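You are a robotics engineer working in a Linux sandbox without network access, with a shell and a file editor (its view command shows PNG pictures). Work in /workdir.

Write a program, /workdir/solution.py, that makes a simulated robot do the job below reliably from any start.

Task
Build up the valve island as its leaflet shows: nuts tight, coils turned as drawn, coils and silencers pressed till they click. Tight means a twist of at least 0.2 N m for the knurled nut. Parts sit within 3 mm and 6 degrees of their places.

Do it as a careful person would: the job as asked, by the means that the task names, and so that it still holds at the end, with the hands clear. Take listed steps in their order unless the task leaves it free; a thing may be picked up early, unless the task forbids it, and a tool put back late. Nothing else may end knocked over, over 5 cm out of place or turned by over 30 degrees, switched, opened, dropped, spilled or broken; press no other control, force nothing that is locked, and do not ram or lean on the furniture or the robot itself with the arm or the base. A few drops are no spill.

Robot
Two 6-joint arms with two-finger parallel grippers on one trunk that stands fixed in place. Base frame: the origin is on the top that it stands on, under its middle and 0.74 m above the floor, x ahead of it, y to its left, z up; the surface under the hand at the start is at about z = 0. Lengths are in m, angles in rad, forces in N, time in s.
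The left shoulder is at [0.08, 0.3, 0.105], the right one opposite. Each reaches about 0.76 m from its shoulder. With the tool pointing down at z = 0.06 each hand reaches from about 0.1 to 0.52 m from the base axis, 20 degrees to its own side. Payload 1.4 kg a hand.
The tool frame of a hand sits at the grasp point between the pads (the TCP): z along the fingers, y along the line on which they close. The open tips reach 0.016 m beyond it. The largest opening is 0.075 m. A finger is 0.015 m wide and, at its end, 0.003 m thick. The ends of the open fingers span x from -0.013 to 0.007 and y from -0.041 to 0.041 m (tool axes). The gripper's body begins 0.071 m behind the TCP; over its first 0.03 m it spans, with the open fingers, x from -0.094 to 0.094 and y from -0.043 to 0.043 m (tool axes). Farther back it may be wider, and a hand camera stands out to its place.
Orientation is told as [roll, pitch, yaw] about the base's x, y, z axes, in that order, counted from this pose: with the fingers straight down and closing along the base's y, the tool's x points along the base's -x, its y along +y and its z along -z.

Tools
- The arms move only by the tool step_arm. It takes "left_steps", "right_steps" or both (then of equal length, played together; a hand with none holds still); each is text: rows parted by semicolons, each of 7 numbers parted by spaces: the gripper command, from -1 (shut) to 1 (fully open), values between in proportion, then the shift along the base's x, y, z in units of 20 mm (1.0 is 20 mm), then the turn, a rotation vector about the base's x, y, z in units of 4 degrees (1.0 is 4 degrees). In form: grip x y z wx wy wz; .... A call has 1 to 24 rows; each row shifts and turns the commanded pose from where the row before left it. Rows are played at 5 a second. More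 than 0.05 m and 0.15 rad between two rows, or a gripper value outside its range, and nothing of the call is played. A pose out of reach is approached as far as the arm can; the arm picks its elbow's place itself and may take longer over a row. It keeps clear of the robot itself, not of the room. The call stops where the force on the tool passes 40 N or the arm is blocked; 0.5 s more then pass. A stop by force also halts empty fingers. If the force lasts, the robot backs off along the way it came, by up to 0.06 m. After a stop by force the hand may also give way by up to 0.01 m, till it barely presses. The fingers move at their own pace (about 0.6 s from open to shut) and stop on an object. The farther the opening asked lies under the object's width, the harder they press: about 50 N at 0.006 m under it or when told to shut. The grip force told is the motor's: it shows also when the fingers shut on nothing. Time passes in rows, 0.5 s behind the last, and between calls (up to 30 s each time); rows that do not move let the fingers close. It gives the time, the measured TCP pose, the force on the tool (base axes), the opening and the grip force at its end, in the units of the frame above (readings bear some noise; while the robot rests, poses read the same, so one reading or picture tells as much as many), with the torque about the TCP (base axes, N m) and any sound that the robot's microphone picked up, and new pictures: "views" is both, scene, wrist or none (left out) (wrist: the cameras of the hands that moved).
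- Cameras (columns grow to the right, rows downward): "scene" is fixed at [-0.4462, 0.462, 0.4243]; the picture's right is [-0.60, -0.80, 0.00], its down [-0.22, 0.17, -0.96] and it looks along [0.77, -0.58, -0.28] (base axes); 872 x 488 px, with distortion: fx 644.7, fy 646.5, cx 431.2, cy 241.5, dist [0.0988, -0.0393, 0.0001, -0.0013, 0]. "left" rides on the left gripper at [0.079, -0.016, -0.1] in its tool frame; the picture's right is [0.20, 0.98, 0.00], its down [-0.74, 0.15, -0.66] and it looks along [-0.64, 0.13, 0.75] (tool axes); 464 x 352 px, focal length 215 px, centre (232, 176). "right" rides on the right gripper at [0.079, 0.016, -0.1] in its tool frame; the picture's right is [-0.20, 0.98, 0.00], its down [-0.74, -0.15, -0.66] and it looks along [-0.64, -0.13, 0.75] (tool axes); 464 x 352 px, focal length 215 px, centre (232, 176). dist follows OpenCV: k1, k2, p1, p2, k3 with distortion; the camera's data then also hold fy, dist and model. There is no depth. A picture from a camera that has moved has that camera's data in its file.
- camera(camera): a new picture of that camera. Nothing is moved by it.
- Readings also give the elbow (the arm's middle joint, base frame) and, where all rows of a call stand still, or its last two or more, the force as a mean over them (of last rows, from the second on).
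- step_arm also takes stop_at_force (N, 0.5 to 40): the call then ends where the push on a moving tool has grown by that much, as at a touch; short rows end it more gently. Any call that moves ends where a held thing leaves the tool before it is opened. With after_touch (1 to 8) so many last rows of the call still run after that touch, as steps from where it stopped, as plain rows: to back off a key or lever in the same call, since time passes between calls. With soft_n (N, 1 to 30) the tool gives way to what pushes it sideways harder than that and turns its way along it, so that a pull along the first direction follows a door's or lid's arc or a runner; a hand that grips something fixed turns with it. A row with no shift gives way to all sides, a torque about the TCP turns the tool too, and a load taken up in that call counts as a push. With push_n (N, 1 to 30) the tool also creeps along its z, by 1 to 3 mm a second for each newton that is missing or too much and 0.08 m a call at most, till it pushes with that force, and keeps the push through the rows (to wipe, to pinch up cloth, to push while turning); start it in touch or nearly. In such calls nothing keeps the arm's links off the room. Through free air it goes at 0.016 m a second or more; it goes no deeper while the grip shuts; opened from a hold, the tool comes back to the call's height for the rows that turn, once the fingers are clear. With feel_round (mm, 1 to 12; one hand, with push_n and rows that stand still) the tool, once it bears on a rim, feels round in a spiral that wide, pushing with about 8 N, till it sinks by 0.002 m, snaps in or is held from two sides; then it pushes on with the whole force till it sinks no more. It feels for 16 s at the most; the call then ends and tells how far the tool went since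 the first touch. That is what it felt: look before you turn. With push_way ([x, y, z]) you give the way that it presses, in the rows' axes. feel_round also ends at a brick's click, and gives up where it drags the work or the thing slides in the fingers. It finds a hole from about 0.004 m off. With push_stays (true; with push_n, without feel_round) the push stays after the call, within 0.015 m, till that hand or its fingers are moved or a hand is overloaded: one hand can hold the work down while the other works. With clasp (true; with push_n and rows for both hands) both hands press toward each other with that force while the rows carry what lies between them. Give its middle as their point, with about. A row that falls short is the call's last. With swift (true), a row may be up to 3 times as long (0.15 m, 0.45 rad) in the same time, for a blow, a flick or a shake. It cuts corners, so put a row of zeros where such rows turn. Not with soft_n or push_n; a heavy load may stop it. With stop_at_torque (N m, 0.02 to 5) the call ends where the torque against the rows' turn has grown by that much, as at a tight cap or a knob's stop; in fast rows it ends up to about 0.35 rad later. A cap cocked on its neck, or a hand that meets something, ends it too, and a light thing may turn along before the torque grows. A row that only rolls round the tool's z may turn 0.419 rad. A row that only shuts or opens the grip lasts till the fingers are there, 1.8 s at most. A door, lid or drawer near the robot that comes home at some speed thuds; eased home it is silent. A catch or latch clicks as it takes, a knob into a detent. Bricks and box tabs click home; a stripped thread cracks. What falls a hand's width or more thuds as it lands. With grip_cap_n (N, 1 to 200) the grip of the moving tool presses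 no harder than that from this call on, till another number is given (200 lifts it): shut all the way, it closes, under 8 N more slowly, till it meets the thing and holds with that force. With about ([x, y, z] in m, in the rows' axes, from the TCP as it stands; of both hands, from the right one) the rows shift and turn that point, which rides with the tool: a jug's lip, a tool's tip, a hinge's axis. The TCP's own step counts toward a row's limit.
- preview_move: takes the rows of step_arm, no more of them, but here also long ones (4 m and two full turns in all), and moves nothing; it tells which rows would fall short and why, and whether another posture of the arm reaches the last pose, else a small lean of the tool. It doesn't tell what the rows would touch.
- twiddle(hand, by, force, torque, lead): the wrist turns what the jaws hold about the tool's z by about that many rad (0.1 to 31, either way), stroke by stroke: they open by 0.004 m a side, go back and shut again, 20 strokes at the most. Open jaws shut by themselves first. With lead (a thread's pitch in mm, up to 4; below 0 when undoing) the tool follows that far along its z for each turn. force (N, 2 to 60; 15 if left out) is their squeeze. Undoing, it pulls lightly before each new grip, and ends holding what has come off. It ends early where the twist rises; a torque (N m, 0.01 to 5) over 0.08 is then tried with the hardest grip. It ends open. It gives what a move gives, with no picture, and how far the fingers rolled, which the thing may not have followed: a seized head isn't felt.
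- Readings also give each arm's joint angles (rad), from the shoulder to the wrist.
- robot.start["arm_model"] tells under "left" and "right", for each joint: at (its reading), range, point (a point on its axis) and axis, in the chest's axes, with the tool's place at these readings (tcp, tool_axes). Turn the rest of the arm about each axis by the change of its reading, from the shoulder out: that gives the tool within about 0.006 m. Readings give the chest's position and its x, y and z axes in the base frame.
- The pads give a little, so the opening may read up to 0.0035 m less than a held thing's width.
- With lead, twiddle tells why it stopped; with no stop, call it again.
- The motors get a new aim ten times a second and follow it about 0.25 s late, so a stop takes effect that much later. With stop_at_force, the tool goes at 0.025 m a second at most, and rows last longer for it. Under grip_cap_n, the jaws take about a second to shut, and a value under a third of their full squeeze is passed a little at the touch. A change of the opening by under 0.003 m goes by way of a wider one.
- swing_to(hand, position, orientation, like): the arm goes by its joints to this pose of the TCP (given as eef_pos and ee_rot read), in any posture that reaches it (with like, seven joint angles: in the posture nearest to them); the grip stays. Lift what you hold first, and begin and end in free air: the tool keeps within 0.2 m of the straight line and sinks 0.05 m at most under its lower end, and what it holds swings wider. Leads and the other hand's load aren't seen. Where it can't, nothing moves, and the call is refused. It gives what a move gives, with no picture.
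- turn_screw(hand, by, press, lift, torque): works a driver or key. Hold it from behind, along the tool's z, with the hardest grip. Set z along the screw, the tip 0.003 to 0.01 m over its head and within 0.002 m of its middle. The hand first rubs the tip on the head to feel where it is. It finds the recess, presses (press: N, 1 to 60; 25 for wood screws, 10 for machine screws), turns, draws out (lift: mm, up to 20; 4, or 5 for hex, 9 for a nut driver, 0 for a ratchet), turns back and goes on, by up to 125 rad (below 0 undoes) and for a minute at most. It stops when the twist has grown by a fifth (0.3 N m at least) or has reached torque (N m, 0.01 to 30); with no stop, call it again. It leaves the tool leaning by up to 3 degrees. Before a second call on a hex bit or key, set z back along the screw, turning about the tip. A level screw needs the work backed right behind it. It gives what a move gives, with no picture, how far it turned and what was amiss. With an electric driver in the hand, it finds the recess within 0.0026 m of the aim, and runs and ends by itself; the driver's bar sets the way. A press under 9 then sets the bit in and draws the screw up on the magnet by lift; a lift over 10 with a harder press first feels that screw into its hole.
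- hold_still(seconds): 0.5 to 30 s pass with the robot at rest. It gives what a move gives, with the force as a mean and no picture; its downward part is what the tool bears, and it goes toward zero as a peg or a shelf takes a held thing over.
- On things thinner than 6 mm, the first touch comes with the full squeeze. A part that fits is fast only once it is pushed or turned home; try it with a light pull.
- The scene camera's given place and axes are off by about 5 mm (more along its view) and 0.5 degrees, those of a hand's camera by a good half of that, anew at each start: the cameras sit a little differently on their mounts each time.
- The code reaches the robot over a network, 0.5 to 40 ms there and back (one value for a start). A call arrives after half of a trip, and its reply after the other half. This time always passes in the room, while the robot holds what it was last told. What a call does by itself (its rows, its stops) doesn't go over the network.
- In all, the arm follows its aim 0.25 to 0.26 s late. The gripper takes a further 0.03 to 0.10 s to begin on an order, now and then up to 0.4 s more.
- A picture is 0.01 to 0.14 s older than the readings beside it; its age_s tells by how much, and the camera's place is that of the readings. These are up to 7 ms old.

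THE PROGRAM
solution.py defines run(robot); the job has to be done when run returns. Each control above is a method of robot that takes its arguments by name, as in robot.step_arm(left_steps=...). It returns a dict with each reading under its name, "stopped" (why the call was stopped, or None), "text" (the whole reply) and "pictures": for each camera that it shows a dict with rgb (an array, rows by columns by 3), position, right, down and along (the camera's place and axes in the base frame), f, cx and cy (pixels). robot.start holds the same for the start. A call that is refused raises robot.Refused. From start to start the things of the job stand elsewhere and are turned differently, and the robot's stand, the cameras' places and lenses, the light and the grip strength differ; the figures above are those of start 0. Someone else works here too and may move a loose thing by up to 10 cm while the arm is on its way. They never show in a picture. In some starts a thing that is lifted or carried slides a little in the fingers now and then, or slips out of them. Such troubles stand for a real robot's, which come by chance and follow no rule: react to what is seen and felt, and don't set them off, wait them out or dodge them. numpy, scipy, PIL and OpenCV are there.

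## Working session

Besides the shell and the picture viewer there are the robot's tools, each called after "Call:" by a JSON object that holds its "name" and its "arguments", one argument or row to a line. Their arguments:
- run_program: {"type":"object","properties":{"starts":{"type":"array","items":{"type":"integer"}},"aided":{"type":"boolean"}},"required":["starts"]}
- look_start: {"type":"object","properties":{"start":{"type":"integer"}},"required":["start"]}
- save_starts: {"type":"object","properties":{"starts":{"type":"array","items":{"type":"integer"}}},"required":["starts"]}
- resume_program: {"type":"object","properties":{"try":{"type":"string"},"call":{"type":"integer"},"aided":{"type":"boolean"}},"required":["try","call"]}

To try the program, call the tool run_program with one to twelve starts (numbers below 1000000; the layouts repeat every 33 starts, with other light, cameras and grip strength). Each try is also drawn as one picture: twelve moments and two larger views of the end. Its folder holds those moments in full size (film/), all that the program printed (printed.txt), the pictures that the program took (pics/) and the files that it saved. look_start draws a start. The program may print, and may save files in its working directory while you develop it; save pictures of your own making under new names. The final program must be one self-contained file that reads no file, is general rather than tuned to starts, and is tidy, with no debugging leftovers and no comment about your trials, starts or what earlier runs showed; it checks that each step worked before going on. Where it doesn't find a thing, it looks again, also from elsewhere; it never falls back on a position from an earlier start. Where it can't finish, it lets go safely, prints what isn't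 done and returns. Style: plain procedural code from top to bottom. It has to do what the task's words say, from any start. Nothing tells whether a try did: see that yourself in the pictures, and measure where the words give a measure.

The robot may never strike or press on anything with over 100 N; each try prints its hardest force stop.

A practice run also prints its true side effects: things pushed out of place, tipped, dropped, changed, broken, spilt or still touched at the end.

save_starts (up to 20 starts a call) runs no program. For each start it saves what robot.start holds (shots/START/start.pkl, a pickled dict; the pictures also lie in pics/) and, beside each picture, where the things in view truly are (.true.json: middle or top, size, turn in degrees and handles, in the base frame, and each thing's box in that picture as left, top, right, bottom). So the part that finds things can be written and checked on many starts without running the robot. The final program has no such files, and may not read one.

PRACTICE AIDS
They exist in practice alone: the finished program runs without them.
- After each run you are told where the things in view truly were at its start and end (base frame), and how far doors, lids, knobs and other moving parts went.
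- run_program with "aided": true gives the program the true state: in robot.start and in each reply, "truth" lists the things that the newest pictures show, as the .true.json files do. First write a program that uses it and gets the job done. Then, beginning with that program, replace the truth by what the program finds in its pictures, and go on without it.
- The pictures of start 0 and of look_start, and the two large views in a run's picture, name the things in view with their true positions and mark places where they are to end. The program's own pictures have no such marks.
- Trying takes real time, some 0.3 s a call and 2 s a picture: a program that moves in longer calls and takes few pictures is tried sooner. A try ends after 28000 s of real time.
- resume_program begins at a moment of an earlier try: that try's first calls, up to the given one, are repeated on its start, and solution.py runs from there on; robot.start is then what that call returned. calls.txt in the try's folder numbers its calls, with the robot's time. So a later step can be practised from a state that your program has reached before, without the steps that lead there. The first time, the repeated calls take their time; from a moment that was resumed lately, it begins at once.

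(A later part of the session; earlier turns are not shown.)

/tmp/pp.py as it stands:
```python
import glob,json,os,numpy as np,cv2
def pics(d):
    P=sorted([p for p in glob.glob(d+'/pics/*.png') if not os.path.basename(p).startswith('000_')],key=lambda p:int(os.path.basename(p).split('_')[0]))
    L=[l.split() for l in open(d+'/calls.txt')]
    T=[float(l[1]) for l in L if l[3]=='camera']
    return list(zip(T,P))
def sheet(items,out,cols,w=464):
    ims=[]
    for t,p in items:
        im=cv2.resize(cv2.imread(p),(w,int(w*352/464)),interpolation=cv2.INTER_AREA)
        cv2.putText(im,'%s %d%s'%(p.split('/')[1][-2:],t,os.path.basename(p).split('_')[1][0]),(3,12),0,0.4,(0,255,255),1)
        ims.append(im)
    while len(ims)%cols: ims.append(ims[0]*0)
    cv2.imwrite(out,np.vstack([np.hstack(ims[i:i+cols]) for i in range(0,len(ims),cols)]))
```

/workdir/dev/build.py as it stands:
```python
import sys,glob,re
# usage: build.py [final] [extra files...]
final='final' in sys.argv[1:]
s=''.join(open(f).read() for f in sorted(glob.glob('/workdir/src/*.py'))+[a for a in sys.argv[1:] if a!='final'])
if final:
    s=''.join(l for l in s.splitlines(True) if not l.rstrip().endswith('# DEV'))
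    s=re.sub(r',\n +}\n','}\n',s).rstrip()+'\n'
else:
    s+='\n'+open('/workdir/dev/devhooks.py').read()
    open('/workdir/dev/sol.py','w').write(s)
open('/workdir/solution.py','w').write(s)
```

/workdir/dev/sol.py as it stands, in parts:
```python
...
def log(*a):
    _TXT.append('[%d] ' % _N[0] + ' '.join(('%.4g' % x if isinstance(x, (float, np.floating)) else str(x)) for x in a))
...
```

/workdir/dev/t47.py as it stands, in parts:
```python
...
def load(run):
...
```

```bash
cd /workdir && python3 dev/build.py final && md5sum solution.py /tmp/final_v1.py; cat > /tmp/srch.py <<'E'
import sys;sys.path.insert(0,'/tmp')
from pp import *
def episodes(d):
    P=pics(d); Z=[json.load(open(p[:-4]+'.json'))['position'][2] for t,p in P]
    L=[l.split() for l in open(d+'/calls.txt')]
    return P,Z
if __name__=='__main__':
    for d in sys.argv[1:]:
        P,Z=episodes(d)
        print(d[-8:],' '.join('%d%s'%(round(z*100),'' ) if z<0.2 else '[%d:%d]'%(k,round(z*100)) for k,z in enumerate(Z) if k>28))
E
python3 /tmp/srch.py runs/039* runs/040* | cut -c1-620
```

```text
66ba0721f31b1805aa1c0dbd664814c6  solution.py
66ba0721f31b1805aa1c0dbd664814c6  /tmp/final_v1.py
_start20 [29:26] [30:20] [31:23] 20 [33:21] [34:25] [35:24] 18 18 [38:22] [39:31] [40:25] [41:23] 19 15 12 [45:23] [46:21] [47:20] [48:20] [49:23] [50:22] 18 15 [53:25] [54:23] [55:23] [56:23] [57:23] [58:25] [59:20] 16 14 [62:24] [63:22] [64:21] [65:23] 19 15 12 [69:22] 20 19 19 19 19 [75:21] [76:21] 18 14 12 [80:23] [81:20] 20 20 [84:21] [85:21] 18 14 12 [89:22] [90:20] 19 [92:21] [93:21] 18 14 12 [97:23] [98:21] [99:20] [100:20] [101:22] 18 13 11 [105:23] [106:21] [107:20] [108:20] [109:23] 19 15 12 20 18 14 11 [117:22] [118:20] 20 [120:22] [121:20] 16 14 20 18 17 17 17 17 19 [131:21] 17 14 14 [135:20] 18 18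 [
_start21 20 16 [31:25] [32:20] 19 [34:22] [35:24] [36:21] 20 19 [39:23] [40:21] 17 15 [43:24] [44:22] [45:21] [46:21] [47:23] 19 15 13 [51:23] [52:21] [53:20] [54:23] [55:20] 16 14 19 19 15 13 13 [63:22] [64:21] [65:20] [66:22] 18 14 12 [70:22] 20 19 [73:21] [74:21] 18 15 12 12 [79:23] [80:21] [81:20] [82:21] [83:21] 19 16 13 [87:24] [88:22] [89:22] [90:21] [91:21] 17 14 11 [95:23] [96:21] [97:21] [98:20] [99:23] 19 15 12 [103:24] [104:22] [105:21] [106:24] 19 16 13 20 19 15 12 [114:24] [115:22] [116:21] [117:24] [118:21] 17 14 [121:21] 19 18 18 18 18 [127:20] [128:22] 18 16 16 [132:22] 19 19 [135:21] [136:25] 18
_start22 [29:27] 16 [31:25] 20 [33:26] [34:23] [35:24] [36:22] [37:20] [38:23] [39:24] 16 [41:21] 19 15 13 [45:22] [46:20] 20 20 [49:22] 19 15 13 [53:24] [54:22] [55:21] [56:22] [57:21] [58:22] [59:24] [60:20] 16 14 [63:23] [64:22] [65:21] [66:23] 19 15 12 [70:22] [71:20] 20 19 [74:21] [75:20] [76:21] [77:20] 19 15 12 [81:22] 20 19 [84:21] [85:20] 18 14 12 [89:22] 20 19 [92:21] [93:20] 18 14 11 [97:23] [98:20] [99:20] [100:22] 19 15 12 12 19 18 14 12 [109:22] [110:20] 20 [112:22] 18 14 11 18 19 14 12 [120:24] [121:22] [122:21] [123:23] [124:20] 16 14 [127:20] 18 18 18 18 18 20 [134:21] 16 14 19 18 17 17 17 19 [14
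_start23 [29:26] 19 [31:26] [32:21] [33:21] [34:22] [35:23] [36:23] [37:20] [38:27] 18 14 12 18 19 15 12 12 [47:22] [48:21] [49:20] [50:22] 18 15 12 12 20 19 15 12 [59:22] [60:21] [61:20] [62:20] [63:20] [64:23] 19 16 13 [68:23] [69:21] [70:20] [71:20] [72:23] 19 15 13 13 [77:22] 20 19 [80:21] [81:20] 18 14 12 [85:22] [86:20] 20 20 [89:21] [90:21] [91:20] 16 14 13 [95:24] [96:21] [97:21] [98:21] [99:21] [100:21] [101:21] 19 15 12 12 [106:24] [107:22] [108:21] [109:21] [110:21] [111:23] 19 16 13 19 19 15 13 [119:23] [120:22] [121:21] [122:21] [123:23] [124:21] 17 14 20 19 15 13 [131:24] [132:22] [133:21] [134:21] 
_start24 19 18 [31:25] [32:29] [33:22] [34:23] [35:21] 19 [37:28] 19 15 13 [41:23] [42:21] [43:20] [44:22] 19 15 13 19 19 15 13 [52:23] [53:20] 20 [55:22] 19 15 13 [59:20] 15 19 15 13 [64:23] [65:21] 20 [67:23] 18 14 12 [71:22] [72:20] 19 19 [75:21] [76:21] 19 15 12 [80:22] 20 19 [83:21] [84:21] 18 14 12 [88:22] 20 20 [91:21] [92:21] 19 16 13 [96:24] [97:22] [98:22] [99:24] 18 14 12 12 [104:23] [105:21] [106:20] [107:23] 18 14 11 11 18 19 15 12 [116:24] [117:22] [118:21] [119:21] [120:23] [121:20] 16 14 14 20 18 17 20 [129:22] 19 16 [132:22] [133:20] 20 20 20 [137:22] [138:21] 18
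_start25 [29:23] [30:24] 17 [32:22] [33:24] [34:26] [35:20] [36:23] 19 19 [39:21] 17 15 [42:24] [43:22] [44:22] [45:22] [46:24] 19 15 12 [50:22] [51:22] [52:21] [53:22] 20 16 13 [57:23] 18 19 15 12 [62:23] [63:21] [64:21] 17 14 14 19 19 [70:22] 16 12 10 [74:20] 18 18 20 19 15 13 [81:22] 20 19 [84:20] [85:20] 20 16 13 [89:23] [90:21] [91:20] [92:20] [93:20] [94:20] 18 14 11 [98:21] 19 19 [101:20] [102:20] 20 15 13 [106:23] [107:21] [108:21] [109:24] 16 11 9 20 18 17 17 19 16 12 10 [121:22] 19 19 [124:21] 20 16 13 18 [129:24] 19 [131:20] 16 14 20 18 17 19 [138:20] 16 14 13 [142:20] 18 18 20 [146:23] [147:25] 18
_start26 [29:23] 16 [31:21] [32:20] [33:23] [34:23] [35:24] [36:21] [37:25] 19 15 19 15 13 [43:23] [44:21] [45:20] [46:23] 18 14 12 [50:22] 20 19 19 [54:21] 19 15 13 20 19 16 13 [62:23] [63:21] [64:20] [65:20] [66:23] 18 14 12 [70:23] [71:20] 20 [73:21] [74:21] 19 14 12 12 [79:22] 20 20 [82:21] [83:21] 18 14 12 12 [88:22] [89:20] 20 19 [92:21] [93:20] 18 14 12 [97:23] [98:21] [99:20] [100:23] 19 15 12 20 18 14 11 [108:23] [109:21] [110:20] [111:23] 19 15 12 20 19 15 12 [119:24] [120:22] [121:21] [122:24] [123:21] 16 14 14 [127:20] 18 17 20 [131:21] 17 14 [134:20] 18 18 18 [138:20] [139:22] [140:22] [141:22]
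_start27 [29:30] [30:20] [31:20] 20 19 [34:22] [35:24] [36:21] [37:24] [38:22] [39:30] 16 14 18 14 12 [45:22] 20 19 [48:21] 16 12 10 9 20 18 17 17 20 [58:21] 17 14 [61:24] [62:22] [63:22] [64:22] [65:24] 18 14 12 [69:22] 20 19 [72:21] [73:21] 19 15 12 [77:22] 20 19 19 19 [82:21] [83:21] [84:21] 17 14 [87:24] [88:22] [89:21] [90:21] [91:21] 18 14 11 [95:23] [96:21] [97:21] [98:21] [99:20] [100:20] [101:23] 18 13 11 [105:23] [106:21] [107:20] [108:23] 19 15 13 [112:24] [113:22] [114:22] [115:24] [116:20] 16 14 20 18 17 17 17 19 16 12 10 16 14 13 15 [132:23] 20
_start28 [29:24] [30:24] 18 [32:21] [33:22] [34:28] [35:21] 19 [37:22] [38:23] 20 16 14 [42:24] [43:22] [44:21] [45:23] 20 16 13 [49:23] [50:21] [51:21] [52:23] 19 15 12 12 [57:23] [58:21] [59:20] [60:22] 18 14 12 12 [65:22] 20 19 [68:21] [69:20] 18 14 11 11 [74:21] 19 18 [77:20] [78:20] 19 15 13 [82:22] [83:20] 20 [85:20] [86:21] 19 15 13 [90:24] [91:22] [92:21] [93:24] 17 13 10 [97:22] 20 19 19 19 19 [103:21] 15 11 9 [107:20] 18 18 18 18 [112:20] 20 16 14 20 18 17 19 [120:21] 17 14 20 18 18 20 [127:20]
_start29 20 19 [31:22] [32:24] [33:26] [34:23] [35:23] 18 20 [38:23] [39:31] [40:23] 19 15 13 19 [45:21] 16 14 14 [49:23] [50:22] [51:21] [52:23] 19 15 13 13 [57:23] [58:20] [59:20] [60:23] [61:21] 16 14 14 [65:23] [66:22] [67:21] [68:21] [69:21] [70:21] [71:23] 18 14 12 12 [76:22] 20 19 19 [80:21] [81:21] 19 15 12 [85:22] [86:20] 20 [88:21] [89:21] 18 14 12 [93:22] [94:20] 20 [96:21] [97:21] 19 15 12 [101:24] [102:22] [103:22] [104:24] 19 16 13 [108:24] [109:22] [110:22] [111:24] 19 15 13 12 19 20 15 13 [120:24] [121:22] [122:21] [123:21] [124:24] [125:21] 17 14 [128:21] 18 18 18 17 20 20 16 13 [137:20] 10 6 3 [
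_start30 [29:23] 20 [31:22] 20 [33:22] [34:25] [35:23] [36:22] [37:22] [38:22] 17 [40:24] 15 19 15 13 12 19 17 13 10 10 [51:20] 18 18 18 18 18 [57:20] 18 14 11 [61:22] 20 19 [64:22] 18 14 12 [68:22] 20 19 [71:22] 20 16 13 13 [76:22] 20 19 [79:21] [80:21] 19 15 12 [84:22] 20 19 19 [88:21] [89:21] [90:21] 17 14 14 [94:24] [95:22] [96:21] [97:21] [98:21] 17 [100:22] [101:21] 17 13 10 [105:22] 19 19 19 [109:21] 18 14 11 [113:23] [114:21] [115:20] [116:20] [117:23] 15 11 8 9 [122:20] 18 18 [125:20] [126:21] 17 14 [129:20] 18 18 [132:20] [133:22] 18 16 15 [137:21] 19 19 [140:21] 17
_start31 [29:23] 20 [31:22] [32:20] [33:23] [34:21] 18 18 18 [38:22] [39:31] [40:25] 19 15 13 13 [45:23] [46:21] [47:20] [48:23] 18 13 11 11 [53:22] 19 19 19 19 [58:21] 20 16 13 [62:23] [63:21] [64:21] [65:21] [66:21] [67:23] 19 15 12 12 [72:22] [73:20] 20 [75:21] [76:21] [77:21] [78:21] 18 15 12 [82:22] [83:20] 20 20 [86:21] [87:21] 19 15 18 [91:22] 19 15 12 12 [96:22] [97:20] 19 19 19 [101:21] [102:21] 16 12 9 10 [107:21] 19 19 [110:21] 19 15 12 19 18 14 12 [118:23] [119:21] [120:20] [121:20] [122:22] 19 15 12 12 19 18 14 12 11 [132:23] [133:21] [134:20] [135:20] [136:20] [137:23] 20 16 13 [141:20] 18 18 17 17 
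_start32 [29:32] 18 17 [32:23] [33:22] [34:23] [35:22] 19 [37:25] [38:22] [39:24] 18 15 12 12 [44:22] [45:20] 20 20 [48:22] 19 16 13 [52:22] [53:20] 20 [55:22] 19 15 12 [59:22] 20 19 [62:22] 19 15 12 [66:22] 20 19 [69:20] [70:20] 19 15 13 [74:22] 20 19 [77:20] [78:20] 19 16 13 [82:23] [83:21] [84:20] [85:21] [86:20] [87:20] [88:20] 20 17 14 11 11 [94:21] 19 19 [97:21] 19 15 13 19 19 15 12 [105:23] [106:21] [107:21] [108:23] 18 14 12 18 19 15 13 [116:23] [117:21] [118:21] [119:23] [120:21] 17 14 19 17 17 16 16 16 19 [130:20] 16 14 14 [134:20] 18 18 [137:20] [138:22] 18
```

Call:
{"name": "run_program", "arguments": {
  "starts": [198,200,202,204,206,209,211,213,215,217],
  "aided": false
}}

```text
start 198: the program ran to its end; ended at 1278 s after 651 calls; force stops 0; side effects: none; picture: runs/042_start198/film.png
truly, at the start (base frame, m): blue valve middle [0.151, 0.209, 0.026], turned -176.0 degrees; yellow valve middle [0.127, 0.015, 0.026], turned -170.0 degrees; red valve middle [0.148, -0.151, 0.026], turned 141.0 degrees; knurled nut middle [0.05, -0.14, 0.008], turned -123.0 degrees; solenoid coil middle [0.168, -0.523, 0.013], turned 94.0 degrees; knurled nut middle [0.398, -0.192, 0.008], turned -149.0 degrees; solenoid coil middle [0.405, -0.108, 0.013], turned 16.0 degrees; solenoid coil middle [0.413, -0.322, 0.013], turned -164.0 degrees; silencer middle [0.411, 0.075, 0.022], turned -7.0 degrees; silencer middle [0.353, -0.072, 0.022], turned 30.0 degrees; silencer stand middle [0.365, 0.105, 0.009], turned -90.0 degrees; leaflet middle [0.599, -0.16, 0.133], turned -81.0 degrees; notebook middle [0.64, 0.35, 0.007], turned -82.0 degrees
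truly, at the end (base frame, m): blue valve middle [0.29, -0.07, 0.058], turned -90.0 degrees; yellow valve middle [0.29, -0.12, 0.058], turned -90.0 degrees; red valve middle [0.29, -0.17, 0.058], turned -90.0 degrees; knurled nut middle [0.276, -0.12, 0.068], turned 35.0 degrees; solenoid coil middle [0.326, -0.12, 0.073], turned -89.0 degrees; knurled nut middle [0.276, -0.17, 0.068], turned -144.0 degrees; solenoid coil middle [0.326, -0.17, 0.073], turned -89.0 degrees; knurled nut middle [0.276, -0.07, 0.068], turned 146.0 degrees; solenoid coil middle [0.326, -0.069, 0.073], turned -90.0 degrees; silencer middle [0.29, -0.214, 0.043], turned 113.0 degrees; silencer middle [0.29, -0.026, 0.043], turned 171.0 degrees; silencer stand middle [0.365, 0.105, 0.009], turned -90.0 degrees; leaflet middle [0.599, -0.16, 0.133], turned -81.0 degrees
The valve island is built.

start 200: the program ran to its end; ended at 1191 s after 640 calls; force stops 0; side effects: none; picture: runs/042_start200/film.png
truly, at the start (base frame, m): blue valve middle [0.176, 0.43, 0.026], turned -139.0 degrees; yellow valve middle [0.428, 0.243, 0.026], turned -141.0 degrees; red valve middle [0.15, 0.553, 0.026], turned 33.0 degrees; knurled nut middle [0.289, 0.002, 0.008], turned 24.0 degrees; solenoid coil middle [0.216, 0.06, 0.013], turned -158.0 degrees; knurled nut middle [0.194, 0.239, 0.008], turned 10.0 degrees; solenoid coil middle [0.381, -0.016, 0.013], turned -70.0 degrees; knurled nut middle [0.194, 0.166, 0.008], turned 90.0 degrees; solenoid coil middle [0.06, 0.139, 0.013], turned -137.0 degrees; silencer middle [0.191, 0.352, 0.022], turned -76.0 degrees; silencer middle [0.407, 0.152, 0.022], turned -31.0 degrees; leaflet middle [0.605, 0.195, 0.133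], turned -84.0 degrees; silencer stand middle [0.365, 0.505, 0.009], turned -90.0 degrees
truly, at the end (base frame, m): blue valve middle [0.29, 0.33, 0.058], turned -90.0 degrees; yellow valve middle [0.29, 0.28, 0.058], turned -89.0 degrees; red valve middle [0.29, 0.23, 0.058], turned -90.0 degrees; knurled nut middle [0.276, 0.28, 0.068], turned -47.0 degrees; solenoid coil middle [0.326, 0.33, 0.073], turned -90.0 degrees; knurled nut middle [0.276, 0.23, 0.068], turned 138.0 degrees; solenoid coil middle [0.326, 0.23, 0.073], turned -91.0 degrees; knurled nut middle [0.276, 0.33, 0.068], turned 139.0 degrees; solenoid coil middle [0.326, 0.281, 0.073], turned -90.0 degrees; silencer middle [0.29, 0.374, 0.043], turned -46.0 degrees; silencer middle [0.29, 0.186, 0.043], turned 139.0 degrees; silencer stand middle [0.365, 0.505, 0.009], turned -90.0 degrees; leaflet middle [0.605, 0.195, 0.133], turned -84.0 degrees
The valve island is built.

start 202: the program ran to its end; ended at 1365 s after 683 calls; force stops 0; side effects: none; picture: runs/042_start202/film.png
truly, at the start (base frame, m): blue valve middle [0.126, -0.082, 0.026], turned 99.0 degrees; yellow valve middle [0.258, 0.134, 0.026], turned -106.0 degrees; red valve middle [0.136, 0.164, 0.026], turned -29.0 degrees; knurled nut middle [0.353, -0.304, 0.008], turned -150.0 degrees; solenoid coil middle [0.4, -0.2, 0.013], turned -43.0 degrees; knurled nut middle [0.145, -0.314, 0.008], turned 57.0 degrees; solenoid coil middle [0.177, -0.192, 0.013], turned -14.0 degrees; knurled nut middle [0.219, -0.357, 0.008], turned -6.0 degrees; solenoid coil middle [0.355, -0.421, 0.013], turned -122.0 degrees; silencer middle [0.396, 0.02, 0.022], turned -162.0 degrees; silencer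 middle [0.084, 0.146, 0.009], turned -153.0 degrees; silencer stand middle [0.365, 0.155, 0.009], turned -90.0 degrees; leaflet middle [0.559, -0.056, 0.133], turned -91.0 degrees; notebook middle [0.64, 0.4, 0.007], turned -82.0 degrees
truly, at the end (base frame, m): blue valve middle [0.29, -0.02, 0.058], turned -90.0 degrees; yellow valve middle [0.29, -0.07, 0.058], turned -90.0 degrees; red valve middle [0.29, -0.12, 0.058], turned -90.0 degrees; knurled nut middle [0.276, -0.02, 0.068], turned -100.0 degrees; solenoid coil middle [0.326, -0.07, 0.073], turned -90.0 degrees; knurled nut middle [0.276, -0.12, 0.068], turned -94.0 degrees; solenoid coil middle [0.326, -0.12, 0.073], turned -90.0 degrees; knurled nut middle [0.276, -0.07, 0.068], turned 108.0 degrees; solenoid coil middle [0.326, -0.02, 0.073], turned -90.0 degrees; silencer middle [0.29, 0.024, 0.043], turned 178.0 degrees; silencer middle [0.29, -0.164, 0.043], turned -108.0 degrees; silencer stand middle [0.365, 0.155, 0.009], turned -90.0 degrees; leaflet middle [0.559, -0.056, 0.133], turned -91.0 degrees
The valve island is built.

start 204: the program ran to its end; ended at 2787 s after 1901 calls; force stops 1, the hardest at 40 N; side effects: none; picture: runs/042_start204/film.png
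truly, at the start (base frame, m): blue valve middle [0.557, 0.264, 0.026], turned 59.0 degrees; yellow valve middle [0.694, 0.212, 0.026], turned 63.0 degrees; red valve middle [0.385, 0.187, 0.026], turned -92.0 degrees; knurled nut middle [0.272, -0.036, 0.008], turned 67.0 degrees; solenoid coil middle [0.115, -0.009, 0.013], turned -41.0 degrees; knurled nut middle [0.473, 0.197, 0.008], turned -52.0 degrees; solenoid coil middle [0.26, 0.111, 0.013], turned -21.0 degrees; knurled nut middle [0.302, 0.176, 0.008], turned 160.0 degrees; solenoid coil middle [0.241, 0.041, 0.013], turned 142.0 degrees; silencer middle [0.574, -0.034, 0.022], turned -147.0 degrees; silencer middle [0.514, -0.066, 0.022], turned 125.0 degrees; leaflet middle [0.645, -0.267, 0.076], turned 168.0 degrees; silencer stand middle [0.655, -0.015, 0.009], turned 180.0 degrees
truly, at the end (base frame, m): blue valve middle [0.48, 0.06, 0.058], turned 180.0 degrees; yellow valve middle [0.43, 0.06, 0.058], turned -180.0 degrees; red valve middle [0.38, 0.06, 0.058], turned 180.0 degrees; knurled nut middle [0.43, 0.074, 0.068], turned 47.0 degrees; solenoid coil middle [0.43, 0.024, 0.073], turned 179.0 degrees; knurled nut middle [0.38, 0.074, 0.068], turned -82.0 degrees; solenoid coil middle [0.38, 0.024, 0.073], turned 180.0 degrees; knurled nut middle [0.48, 0.074, 0.068], turned 86.0 degrees; solenoid coil middle [0.48, 0.024, 0.073], turned 179.0 degrees; silencer middle [0.524, 0.06, 0.043], turned 58.0 degrees; silencer middle [0.336, 0.06, 0.043], turned 19.0 degrees; leaflet middle [0.645, -0.267, 0.076], turned 168.0 degrees
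The valve island is built.

start 206: the program ran to its end; ended at 1434 s after 933 calls; force stops 0; side effects: none; picture: runs/042_start206/film.png
truly, at the start (base frame, m): blue valve middle [0.158, 0.617, 0.026], turned 59.0 degrees; yellow valve middle [0.282, 0.649, 0.026], turned 160.0 degrees; red valve middle [0.139, 0.531, 0.026], turned -102.0 degrees; knurled nut middle [0.244, -0.041, 0.008], turned -102.0 degrees; solenoid coil middle [0.114, 0.184, 0.013], turned 136.0 degrees; knurled nut middle [0.244, -0.092, 0.008], turned -64.0 degrees; solenoid coil middle [0.178, -0.085, 0.013], turned -83.0 degrees; knurled nut middle [0.364, 0.3, 0.008], turned -144.0 degrees; solenoid coil middle [0.316, -0.035, 0.013], turned 130.0 degrees; silencer middle [0.123, 0.345, 0.022], turned -140.0 degrees; silencer middle [0.19, 0.388, 0.022], turned -92.0 degrees; leaflet middle [0.586, 0.319, 0.133], turned -103.0 degrees; silencer stand middle [0.365, 0.505, 0.009], turned -90.0 degrees
truly, at the end (base frame, m): blue valve middle [0.29, 0.33, 0.058], turned -90.0 degrees; yellow valve middle [0.29, 0.28, 0.058], turned -90.0 degrees; red valve middle [0.29, 0.23, 0.058], turned -90.0 degrees; knurled nut middle [0.276, 0.33, 0.068], turned -13.0 degrees; solenoid coil middle [0.326, 0.23, 0.073], turned -90.0 degrees; knurled nut middle [0.276, 0.28, 0.068], turned -136.0 degrees; solenoid coil middle [0.326, 0.33, 0.073], turned -91.0 degrees; knurled nut middle [0.276, 0.23, 0.068], turned 65.0 degrees; solenoid coil middle [0.326, 0.28, 0.073], turned -90.0 degrees; silencer middle [0.29, 0.186, 0.043], turned 23.0 degrees; silencer middle [0.29, 0.374, 0.043], turned -62.0 degrees; silencer stand middle [0.365, 0.505, 0.009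], turned -90.0 degrees; leaflet middle [0.586, 0.319, 0.133], turned -103.0 degrees
The valve island is built.

start 209: the program ran to its end; ended at 1286 s after 625 calls; force stops 0; side effects: none; picture: runs/042_start209/film.png
truly, at the start (base frame, m): blue valve middle [0.417, -0.053, 0.026], turned -142.0 degrees; red valve middle [0.117, -0.031, 0.026], turned 48.0 degrees; knurled nut middle [0.396, -0.196, 0.008], turned 85.0 degrees; solenoid coil middle [0.299, -0.222, 0.013], turned 112.0 degrees; knurled nut middle [0.188, -0.398, 0.008], turned -76.0 degrees; solenoid coil middle [0.183, -0.177, 0.013], turned -84.0 degrees; knurled nut middle [0.427, -0.287, 0.008], turned -21.0 degrees; solenoid coil middle [0.47, -0.184, 0.013], turned -78.0 degrees; silencer middle [0.415, 0.125, 0.022], turned -7.0 degrees; silencer middle [0.303, 0.323, 0.022], turned -1.0 degrees; silencer stand middle [0.365, 0.205, 0.009], turned -90.0 degrees; leaflet middle [0.586, 0.094, 0.133], turned -87.0 degrees; notebook middle [0.64, 0.45, 0.007], turned -82.0 degrees
truly, at the end (base frame, m): blue valve middle [0.29, 0.03, 0.058], turned -90.0 degrees; yellow valve middle [0.29, -0.02, 0.058], turned -90.0 degrees; red valve middle [0.29, -0.07, 0.058], turned -90.0 degrees; knurled nut middle [0.276, -0.02, 0.068], turned 113.0 degrees; solenoid coil middle [0.326, -0.07, 0.073], turned -89.0 degrees; knurled nut middle [0.276, 0.03, 0.068], turned 124.0 degrees; solenoid coil middle [0.326, 0.03, 0.073], turned -90.0 degrees; knurled nut middle [0.276, -0.07, 0.068], turned 8.0 degrees; solenoid coil middle [0.326, -0.02, 0.073], turned -90.0 degrees; silencer middle [0.29, -0.114, 0.043], turned 103.0 degrees; silencer middle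 [0.29, 0.074, 0.043], turned 88.0 degrees; silencer stand middle [0.365, 0.205, 0.009], turned -90.0 degrees; leaflet middle [0.586, 0.094, 0.133], turned -87.0 degrees
The valve island is built.

start 211: the program ran to its end; ended at 1319 s after 729 calls; force stops 0; side effects: none; picture: runs/042_start211/film.png
truly, at the start (base frame, m): blue valve middle [0.501, 0.189, 0.026], turned 66.0 degrees; yellow valve middle [0.237, 0.223, 0.026], turned -83.0 degrees; red valve middle [0.232, 0.092, 0.026], turned 136.0 degrees; solenoid coil middle [0.396, -0.142, 0.013], turned -73.0 degrees; knurled nut middle [0.173, -0.485, 0.008], turned 60.0 degrees; solenoid coil middle [0.3, -0.56, 0.013], turned 2.0 degrees; knurled nut middle [0.137, -0.09, 0.008], turned -180.0 degrees; solenoid coil middle [0.332, -0.415, 0.013], turned 177.0 degrees; silencer middle [0.446, -0.031, 0.022], turned 48.0 degrees; leaflet middle [0.594, -0.187, 0.133], turned -91.0 degrees; silencer stand middle [0.365, 0.105, 0.009], turned -90.0 degrees; notebook middle [0.64, 0.35, 0.007], turned -82.0 degrees
truly, at the end (base frame, m): blue valve middle [0.29, -0.07, 0.058], turned -90.0 degrees; yellow valve middle [0.29, -0.12, 0.058], turned -90.0 degrees; red valve middle [0.29, -0.17, 0.058], turned -91.0 degrees; knurled nut middle [0.276, -0.17, 0.068], turned 99.0 degrees; solenoid coil middle [0.326, -0.07, 0.073], turned -90.0 degrees; knurled nut middle [0.276, -0.12, 0.068], turned 89.0 degrees; solenoid coil middle [0.326, -0.171, 0.073], turned -90.0 degrees; knurled nut middle [0.276, -0.07, 0.068], turned -79.0 degrees; solenoid coil middle [0.326, -0.119, 0.073], turned -90.0 degrees; silencer middle [0.29, -0.026, 0.043], turned -61.0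 degrees; silencer middle [0.29, -0.214, 0.043], turned 68.0 degrees; silencer stand middle [0.365, 0.105, 0.009], turned -90.0 degrees; leaflet middle [0.594, -0.187, 0.133], turned -91.0 degrees; notebook middle [0.64, 0.35, 0.007], turned -82.0 degrees
The valve island is built.

start 213: the program ran to its end; ended at 1207 s after 657 calls; force stops 0; side effects: none; picture: runs/042_start213/film.png
truly, at the start (base frame, m): blue valve middle [0.183, 0.071, 0.026], turned -129.0 degrees; yellow valve middle [0.432, 0.247, 0.026], turned -55.0 degrees; red valve middle [0.123, -0.089, 0.026], turned 72.0 degrees; knurled nut middle [0.41, -0.108, 0.008], turned -25.0 degrees; solenoid coil middle [0.413, -0.376, 0.013], turned -110.0 degrees; knurled nut middle [0.13, -0.211, 0.008], turned 36.0 degrees; solenoid coil middle [0.205, -0.335, 0.013], turned -92.0 degrees; knurled nut middle [0.352, -0.397, 0.008], turned 92.0 degrees; solenoid coil middle [0.151, -0.45, 0.013], turned 159.0 degrees; silencer middle [0.395, 0.012, 0.022], turned -13.0 degrees; silencer middle [0.394, -0.166, 0.022], turned 44.0 degrees; silencer stand middle [0.365, 0.105, 0.009], turned -90.0 degrees; notebook middle [0.64, 0.35, 0.007], turned -82.0 degrees; leaflet middle [0.61, -0.056, 0.133], turned -80.0 degrees
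truly, at the end (base frame, m): blue valve middle [0.29, -0.07, 0.058], turned -90.0 degrees; yellow valve middle [0.29, -0.12, 0.058], turned -90.0 degrees; red valve middle [0.29, -0.17, 0.058], turned -90.0 degrees; knurled nut middle [0.276, -0.17, 0.068], turned 169.0 degrees; solenoid coil middle [0.326, -0.07, 0.073], turned -90.0 degrees; knurled nut middle [0.276, -0.12, 0.068], turned -31.0 degrees; solenoid coil middle [0.326, -0.17, 0.073], turned -90.0 degrees; knurled nut middle [0.276, -0.07, 0.068], turned -32.0 degrees; solenoid coil middle [0.326, -0.12, 0.073], turned -90.0 degrees; silencer middle [0.29, -0.214, 0.043], turned 136.0 degrees; silencer middle [0.29, -0.026, 0.043], turned -125.0 degrees; silencer stand middle [0.365, 0.105, 0.009], turned -90.0 degrees; leaflet middle [0.61, -0.056, 0.133], turned -80.0 degrees; notebook middle [0.64, 0.35, 0.007], turned -82.0 degrees
The valve island is built.

start 215: the program ran to its end; ended at 1310 s after 664 calls; force stops 0; side effects: none; picture: runs/042_start215/film.png
truly, at the start (base frame, m): blue valve middle [0.098, 0.464, 0.026], turned 100.0 degrees; yellow valve middle [0.329, 0.439, 0.026], turned -167.0 degrees; red valve middle [0.132, 0.21, 0.026], turned 31.0 degrees; knurled nut middle [0.352, 0.048, 0.008], turned -42.0 degrees; solenoid coil middle [0.234, -0.241, 0.013], turned -26.0 degrees; knurled nut middle [0.277, -0.105, 0.008], turned 173.0 degrees; solenoid coil middle [0.098, 0.046, 0.013], turned -19.0 degrees; knurled nut middle [0.143, -0.037, 0.008], turned 161.0 degrees; solenoid coil middle [0.381, -0.214, 0.013], turned -98.0 degrees; silencer middle [0.361, 0.169, 0.022], turned -97.0 degrees; silencer middle [0.367, 0.125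, 0.022], turned 37.0 degrees; silencer stand middle [0.315, 0.305, 0.009], turned -90.0 degrees; leaflet middle [0.53, 0.098, 0.133], turned -87.0 degrees; notebook middle [0.59, 0.55, 0.007], turned -82.0 degrees
truly, at the end (base frame, m): blue valve middle [0.24, 0.13, 0.058], turned -90.0 degrees; yellow valve middle [0.24, 0.08, 0.058], turned -90.0 degrees; red valve middle [0.24, 0.031, 0.058], turned -90.0 degrees; knurled nut middle [0.226, 0.08, 0.068], turned 87.0 degrees; solenoid coil middle [0.276, 0.13, 0.073], turned -89.0 degrees; knurled nut middle [0.226, 0.03, 0.068], turned 10.0 degrees; solenoid coil middle [0.276, 0.08, 0.073], turned -90.0 degrees; knurled nut middle [0.226, 0.13, 0.068], turned 126.0 degrees; solenoid coil middle [0.276, 0.031, 0.073], turned -90.0 degrees; silencer middle [0.24, 0.174, 0.043], turned -137.0 degrees; silencer middle [0.24, -0.014, 0.043], turned -173.0 degrees; silencer stand middle [0.315, 0.305, 0.009], turned -90.0 degrees; leaflet middle [0.53, 0.098, 0.133], turned -87.0 degrees
The valve island is built.

start 217: the program ran to its end; ended at 1293 s after 632 calls; force stops 0; side effects: none; picture: runs/042_start217/film.png
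truly, at the start (base frame, m): blue valve middle [0.137, 0.149, 0.026], turned 146.0 degrees; yellow valve middle [0.213, 0.267, 0.026], turned -68.0 degrees; red valve middle [0.41, 0.191, 0.026], turned -45.0 degrees; knurled nut middle [0.148, -0.012, 0.008], turned -98.0 degrees; knurled nut middle [0.364, -0.087, 0.008], turned 35.0 degrees; solenoid coil middle [0.351, -0.292, 0.013], turned 117.0 degrees; knurled nut middle [0.133, -0.111, 0.008], turned 173.0 degrees; solenoid coil middle [0.148, -0.237, 0.013], turned 68.0 degrees; silencer middle [0.368, 0.079, 0.022], turned -123.0 degrees; silencer middle [0.349, -0.026, 0.022], turned -76.0 degrees; silencer stand middle [0.315, 0.155, 0.009], turned -90.0 degrees; leaflet middle [0.561, -0.134, 0.133], turned -86.0 degrees; notebook middle [0.59, 0.4, 0.007], turned -82.0 degrees
truly, at the end (base frame, m): blue valve middle [0.24, -0.02, 0.058], turned -90.0 degrees; yellow valve middle [0.24, -0.07, 0.058], turned -90.0 degrees; red valve middle [0.24, -0.12, 0.058], turned -91.0 degrees; knurled nut middle [0.226, -0.07, 0.068], turned -129.0 degrees; solenoid coil middle [0.276, -0.02, 0.073], turned -90.0 degrees; knurled nut middle [0.226, -0.12, 0.068], turned 65.0 degrees; solenoid coil middle [0.276, -0.07, 0.073], turned -90.0 degrees; knurled nut middle [0.226, -0.02, 0.068], turned -129.0 degrees; solenoid coil middle [0.276, -0.12, 0.073], turned -89.0 degrees; silencer middle [0.24, 0.024, 0.043], turned -143.0 degrees; silencer middle [0.24, -0.164, 0.043], turned -46.0 degrees; silencer stand middle [0.315, 0.155, 0.009], turned -90.0 degrees; leaflet middle [0.561, -0.134, 0.133], turned -86.0 degrees; notebook middle [0.59, 0.4, 0.007], turned -82.0 degrees
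The valve island is built.
```

```bash
cd /workdir && grep -n "^def look_at" -A26 solution.py; python3 /tmp/srch.py runs/042_start204 | cut -c1-2500; python3 - <<'E'
import sys;sys.path.insert(0,'/tmp')
from pp import *
P=pics('runs/042_start204');print(len(P))
sheet(P[38:38+96],'/tmp/a.png',12,164)
sheet(P[38+96:],'/tmp/b.png',12,164)
L=[l.split() for l in open('runs/042_start204/calls.txt')]
import collections;print(collections.Counter(l[3] for l in L))
n=0
for l in L:
    if l[3]=='camera':
        if n>=20: print((int(t0),n),end=' ')
        n=0;t0=float(l[1])
    elif l[3]=='step_arm': n+=1
E
```

```text
995:def look_at(hand, point, distance, earlier=()):
996-    """Looks at a point from about this distance, and otherwise than from the earlier camera poses."""
997-    mask = grown(gripper_mask(hand, OPEN), 20)
998-
999-    def merit(camera):
1000-        seen, uv = in_sight(camera, mask, np.array([point]), 0.45)
1001-        novelty = min([1.0] + [norm(delta(camera, other) * (5, 5, 5, 1, 1, 1)) for other in earlier if seen[0]])
1002-        off = np.r_[(uv[0] - (232, 100)) / (200, 110), (norm(camera[:3, 3] - point) - distance) / 0.12]
1003-        return seen[0] * novelty / (1 + off @ off)
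1004-
1005-    return go_and_look(hand, merit, 0.02)
1006-
1007-
1008-def survey():
1009-    """Draws both arms back, calibrates them and maps the table."""
1010-    first = {hand: look(hand, WORLD["robot"].start["pictures"][hand]) for hand in SIDE}
1011-    for hand in SIDE:
1012-        play(hand, [forward(BASES[hand], q) for q in between(joints(hand), DRAWN_BACK, 0.06)])
1013-    for hand in SIDE:
1014-        view = look(hand)
1015-        calibrate_mount(hand, [first[hand], view])
1016-        keep(look(hand, view))
1017-    for hand in SIDE:
1018-        sweep(hand)
1019-        park(hand)
1020-    for hand in SIDE if WORLD["manifold"] is not None else ():
1021-        calibrate_mount(hand, [view for view in WORLD["views"] if view["hand"] == hand])
start204 18 [30:23] 19 [32:20] [33:23] [34:25] [35:21] 19 19 [38:25] [39:23] 19 [41:30] 16 12 10 18 16 12 9 19 17 16 16 16 19 11 7 4 15 18 15 12 12 [63:21] 19 19 [66:21] 18 14 11 [70:21] 19 19 [73:21] 16 12 10 10 20 17 17 18 18 17 14 11 [86:21] 19 18 19 19 20 15 13 13 [95:23] [96:21] [97:21] [98:20] [99:20] [100:20] 15 11 9 20 18 17 17 17 17 19 19 16 13 20 17 14 11 [118:21] 19 19 19 19 [123:21] 18 15 12 19 19 15 12 12 [132:22] [133:20] 20 20 20 20 [138:22] 14 11 [141:31] [142:30] 12 7 12 9 [147:27] 17 [149:23] [150:24] 19 17 17 [154:23] [155:20] [156:26] 15 20 13 9 6 [162:22] 20 20 19 19 19 19 20 [170:20] 20 18 20 20 20 18 20 20 19 20 19 18 13 13 9 6 [187:22] 20 19 18 20 20 19 19 19 20 20 19 18 20 20 19 19 18 13 13 9 6 [209:22] 20 19 19 19 20 [215:20] 20 19 20 20 19 18 18 19 19 19 19 19 18 14 13 9 6 [233:22] 20 19 19 20 [238:20] 19 19 19 19 18 19 20 20 19 18 20 20 19 18 13 18 14 12 18 [258:22] 18 15 10 9 8 8 8 10 [267:21] 18 [269:25] 17 [271:22] [272:25] 20 17 [275:21] 20 [277:24] [278:23] 19 18 14 11 18 19 15 13 13 18 11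 7 5 4 [293:22] 20 19 19 19 19 19 20 [301:20] 20 20 20 [305:21] [306:25] [307:24] 20 18 15 19 18 17 17 19 [316:21] 19 16 [319:21] 19 19 19 19 18 [325:21] [326:22] [327:20] 17 [329:22] [330:20] [331:20] [332:22] 16 15 13 14 17 15 15 15 17 [342:29] [343:20] [344:21] 19 18 [347:21] 19 18 18 18 19 19 18 18 18 18 18 18 19 18 18 18 19 18 18 18 18 18 18 [371:22] [372:21] 17 15 20 18 17 17 17 17 19 [382:23] 15
384
Counter({'step_arm': 1082, 'preview_move': 435, 'camera': 384})
(442, 80) (666, 56) (868, 64) 
```

View /workdir/runs/042_start204/film.png

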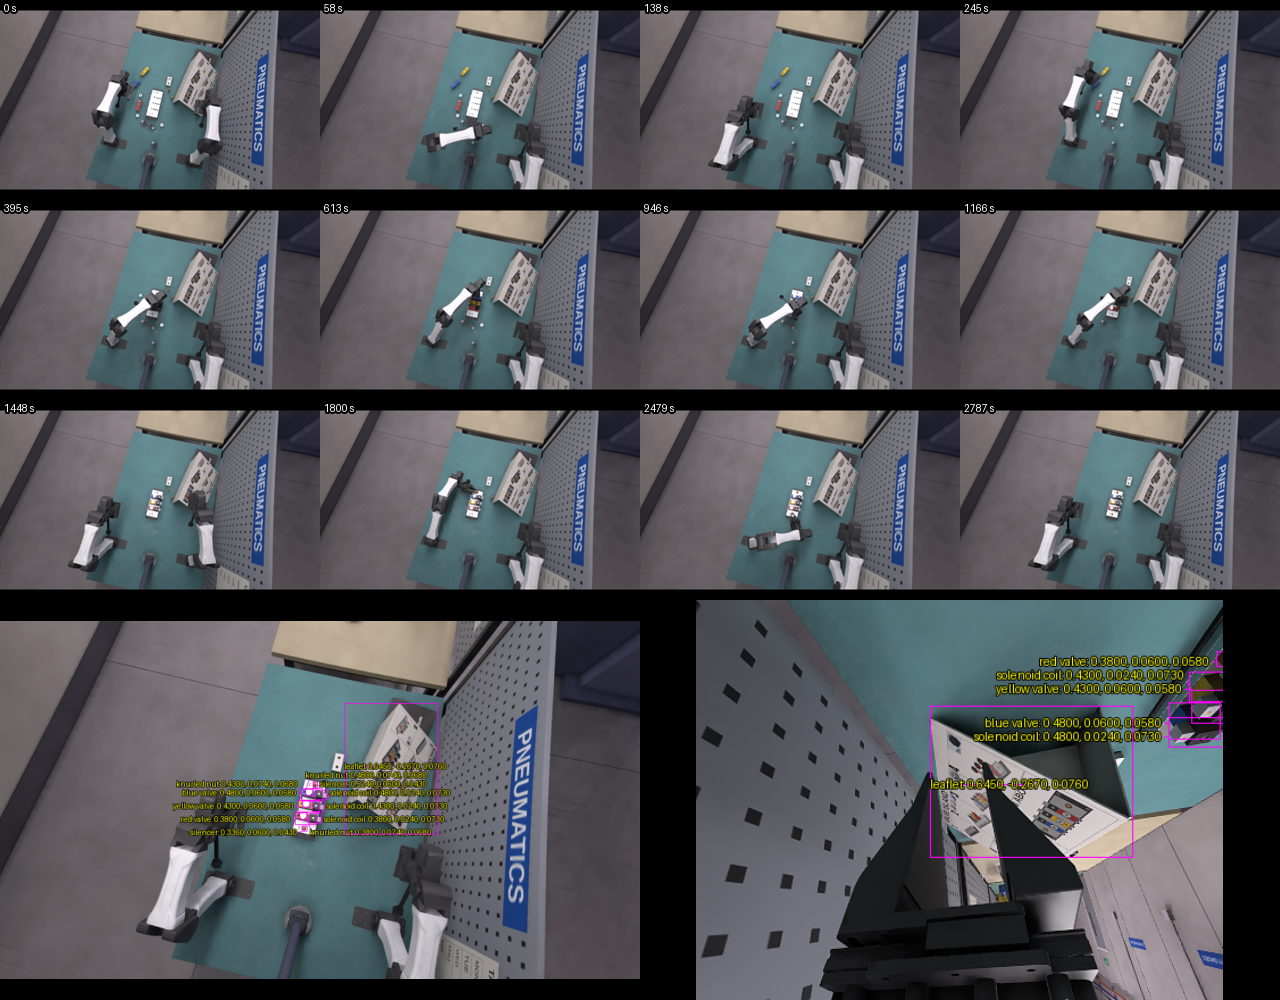

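View /tmp/a.png

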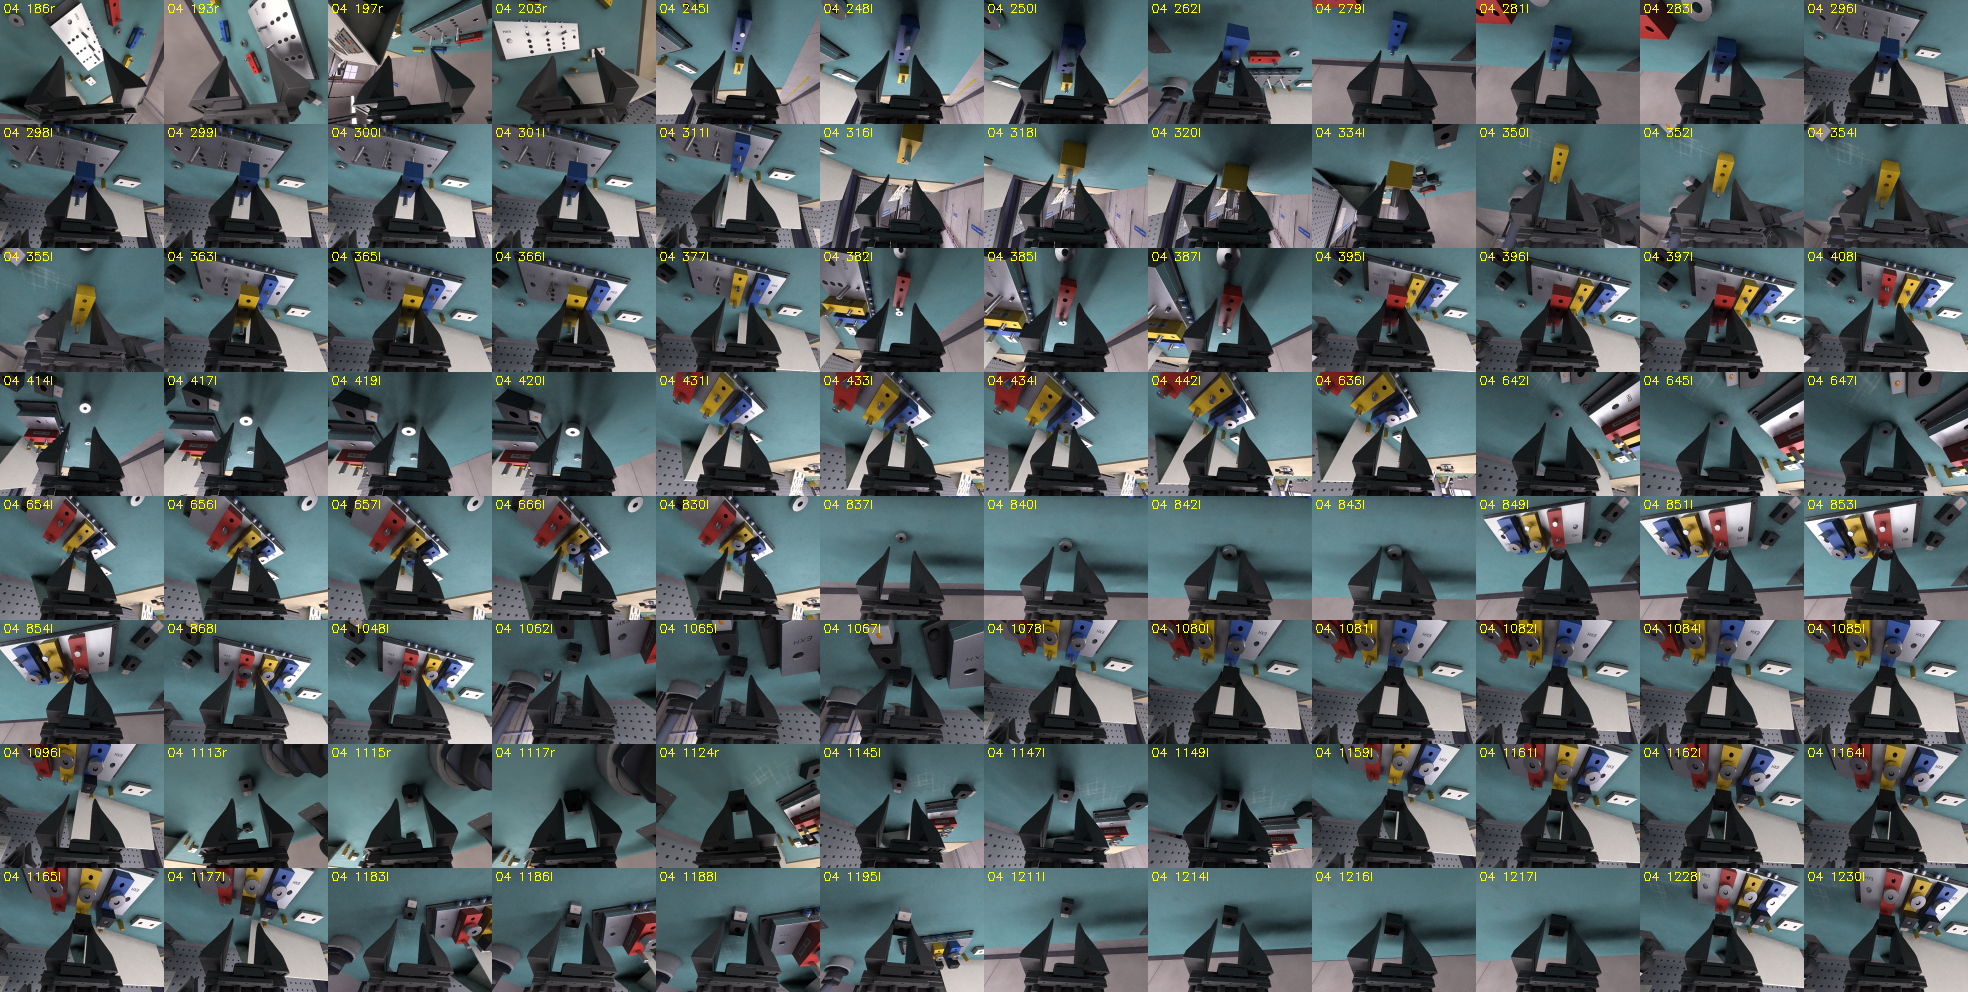

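View /tmp/b.png

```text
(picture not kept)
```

```bash
cd /workdir && python3 - <<'E'
import sys;sys.path.insert(0,'/tmp')
from pp import *
def feat(p):
    g=np.log(cv2.GaussianBlur(cv2.imread(p,0).astype(np.float32),(0,0),1.5)+8)
    return np.abs(cv2.Sobel(g,cv2.CV_32F,1,0))[140:300,90:380].clip(0,1)
rowsOut=[]
for d in sorted(glob.glob('runs/039*')+glob.glob('runs/040*')+glob.glob('runs/042*')):
    if d.endswith('204'): continue
    P=pics(d);F=[feat(p) for t,p in P];H=[p.endswith('left.png') for t,p in P]
    ref={h:np.median([F[k] for k in range(34) if H[k]==h],0) for h in (True,False)}
    c=[np.corrcoef(F[k].ravel(),ref[H[k]].ravel())[0,1] for k in range(len(P))]
    op=[x>0.42 for x in c]
    first=next(k for k in range(30,len(P)) if not any(op[k:k+3]))
    eps=[];k=first
    while k<len(P):
        if op[k]:
            j=k
            while j<len(P) and op[j]: j+=1
            if j<len(P)-1: eps.append((k,j))
            k=j
        else:k+=1
    print(d[-8:],first,len(P),[(int(P[a][0]),b-a) for a,b in eps])
    for a,b in eps: rowsOut+= [P[a-3],P[a-2],P[a-1],P[a],P[b-1],P[b],P[min(b+1,len(P)-1)]]
print(len(rowsOut)//7)
n=len(rowsOut)//7;h=(n+1)//2*7
sheet(rowsOut[:h],'/tmp/a.png',7,270);sheet(rowsOut[h:],'/tmp/b.png',7,270)
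E
```

```text
_start20 42 141 []
_start21 40 138 []
_start22 42 146 []
_start23 39 158 []
_start24 38 140 [(375, 2)]
_start25 39 149 [(357, 2), (383, 2), (425, 2), (1287, 3)]
_start26 40 142 []
_start27 42 134 []
_start28 39 128 []
_start29 41 147 []
_start30 42 142 [(1048, 2)]
_start31 41 159 [(1077, 2)]
_start32 40 140 []
start198 40 160 [(1048, 2)]
start200 40 136 []
start202 41 157 [(625, 2)]
start206 41 143 []
start209 41 140 [(346, 2)]
start211 41 153 []
start213 40 143 []
start215 37 143 []
start217 40 133 []
10
```

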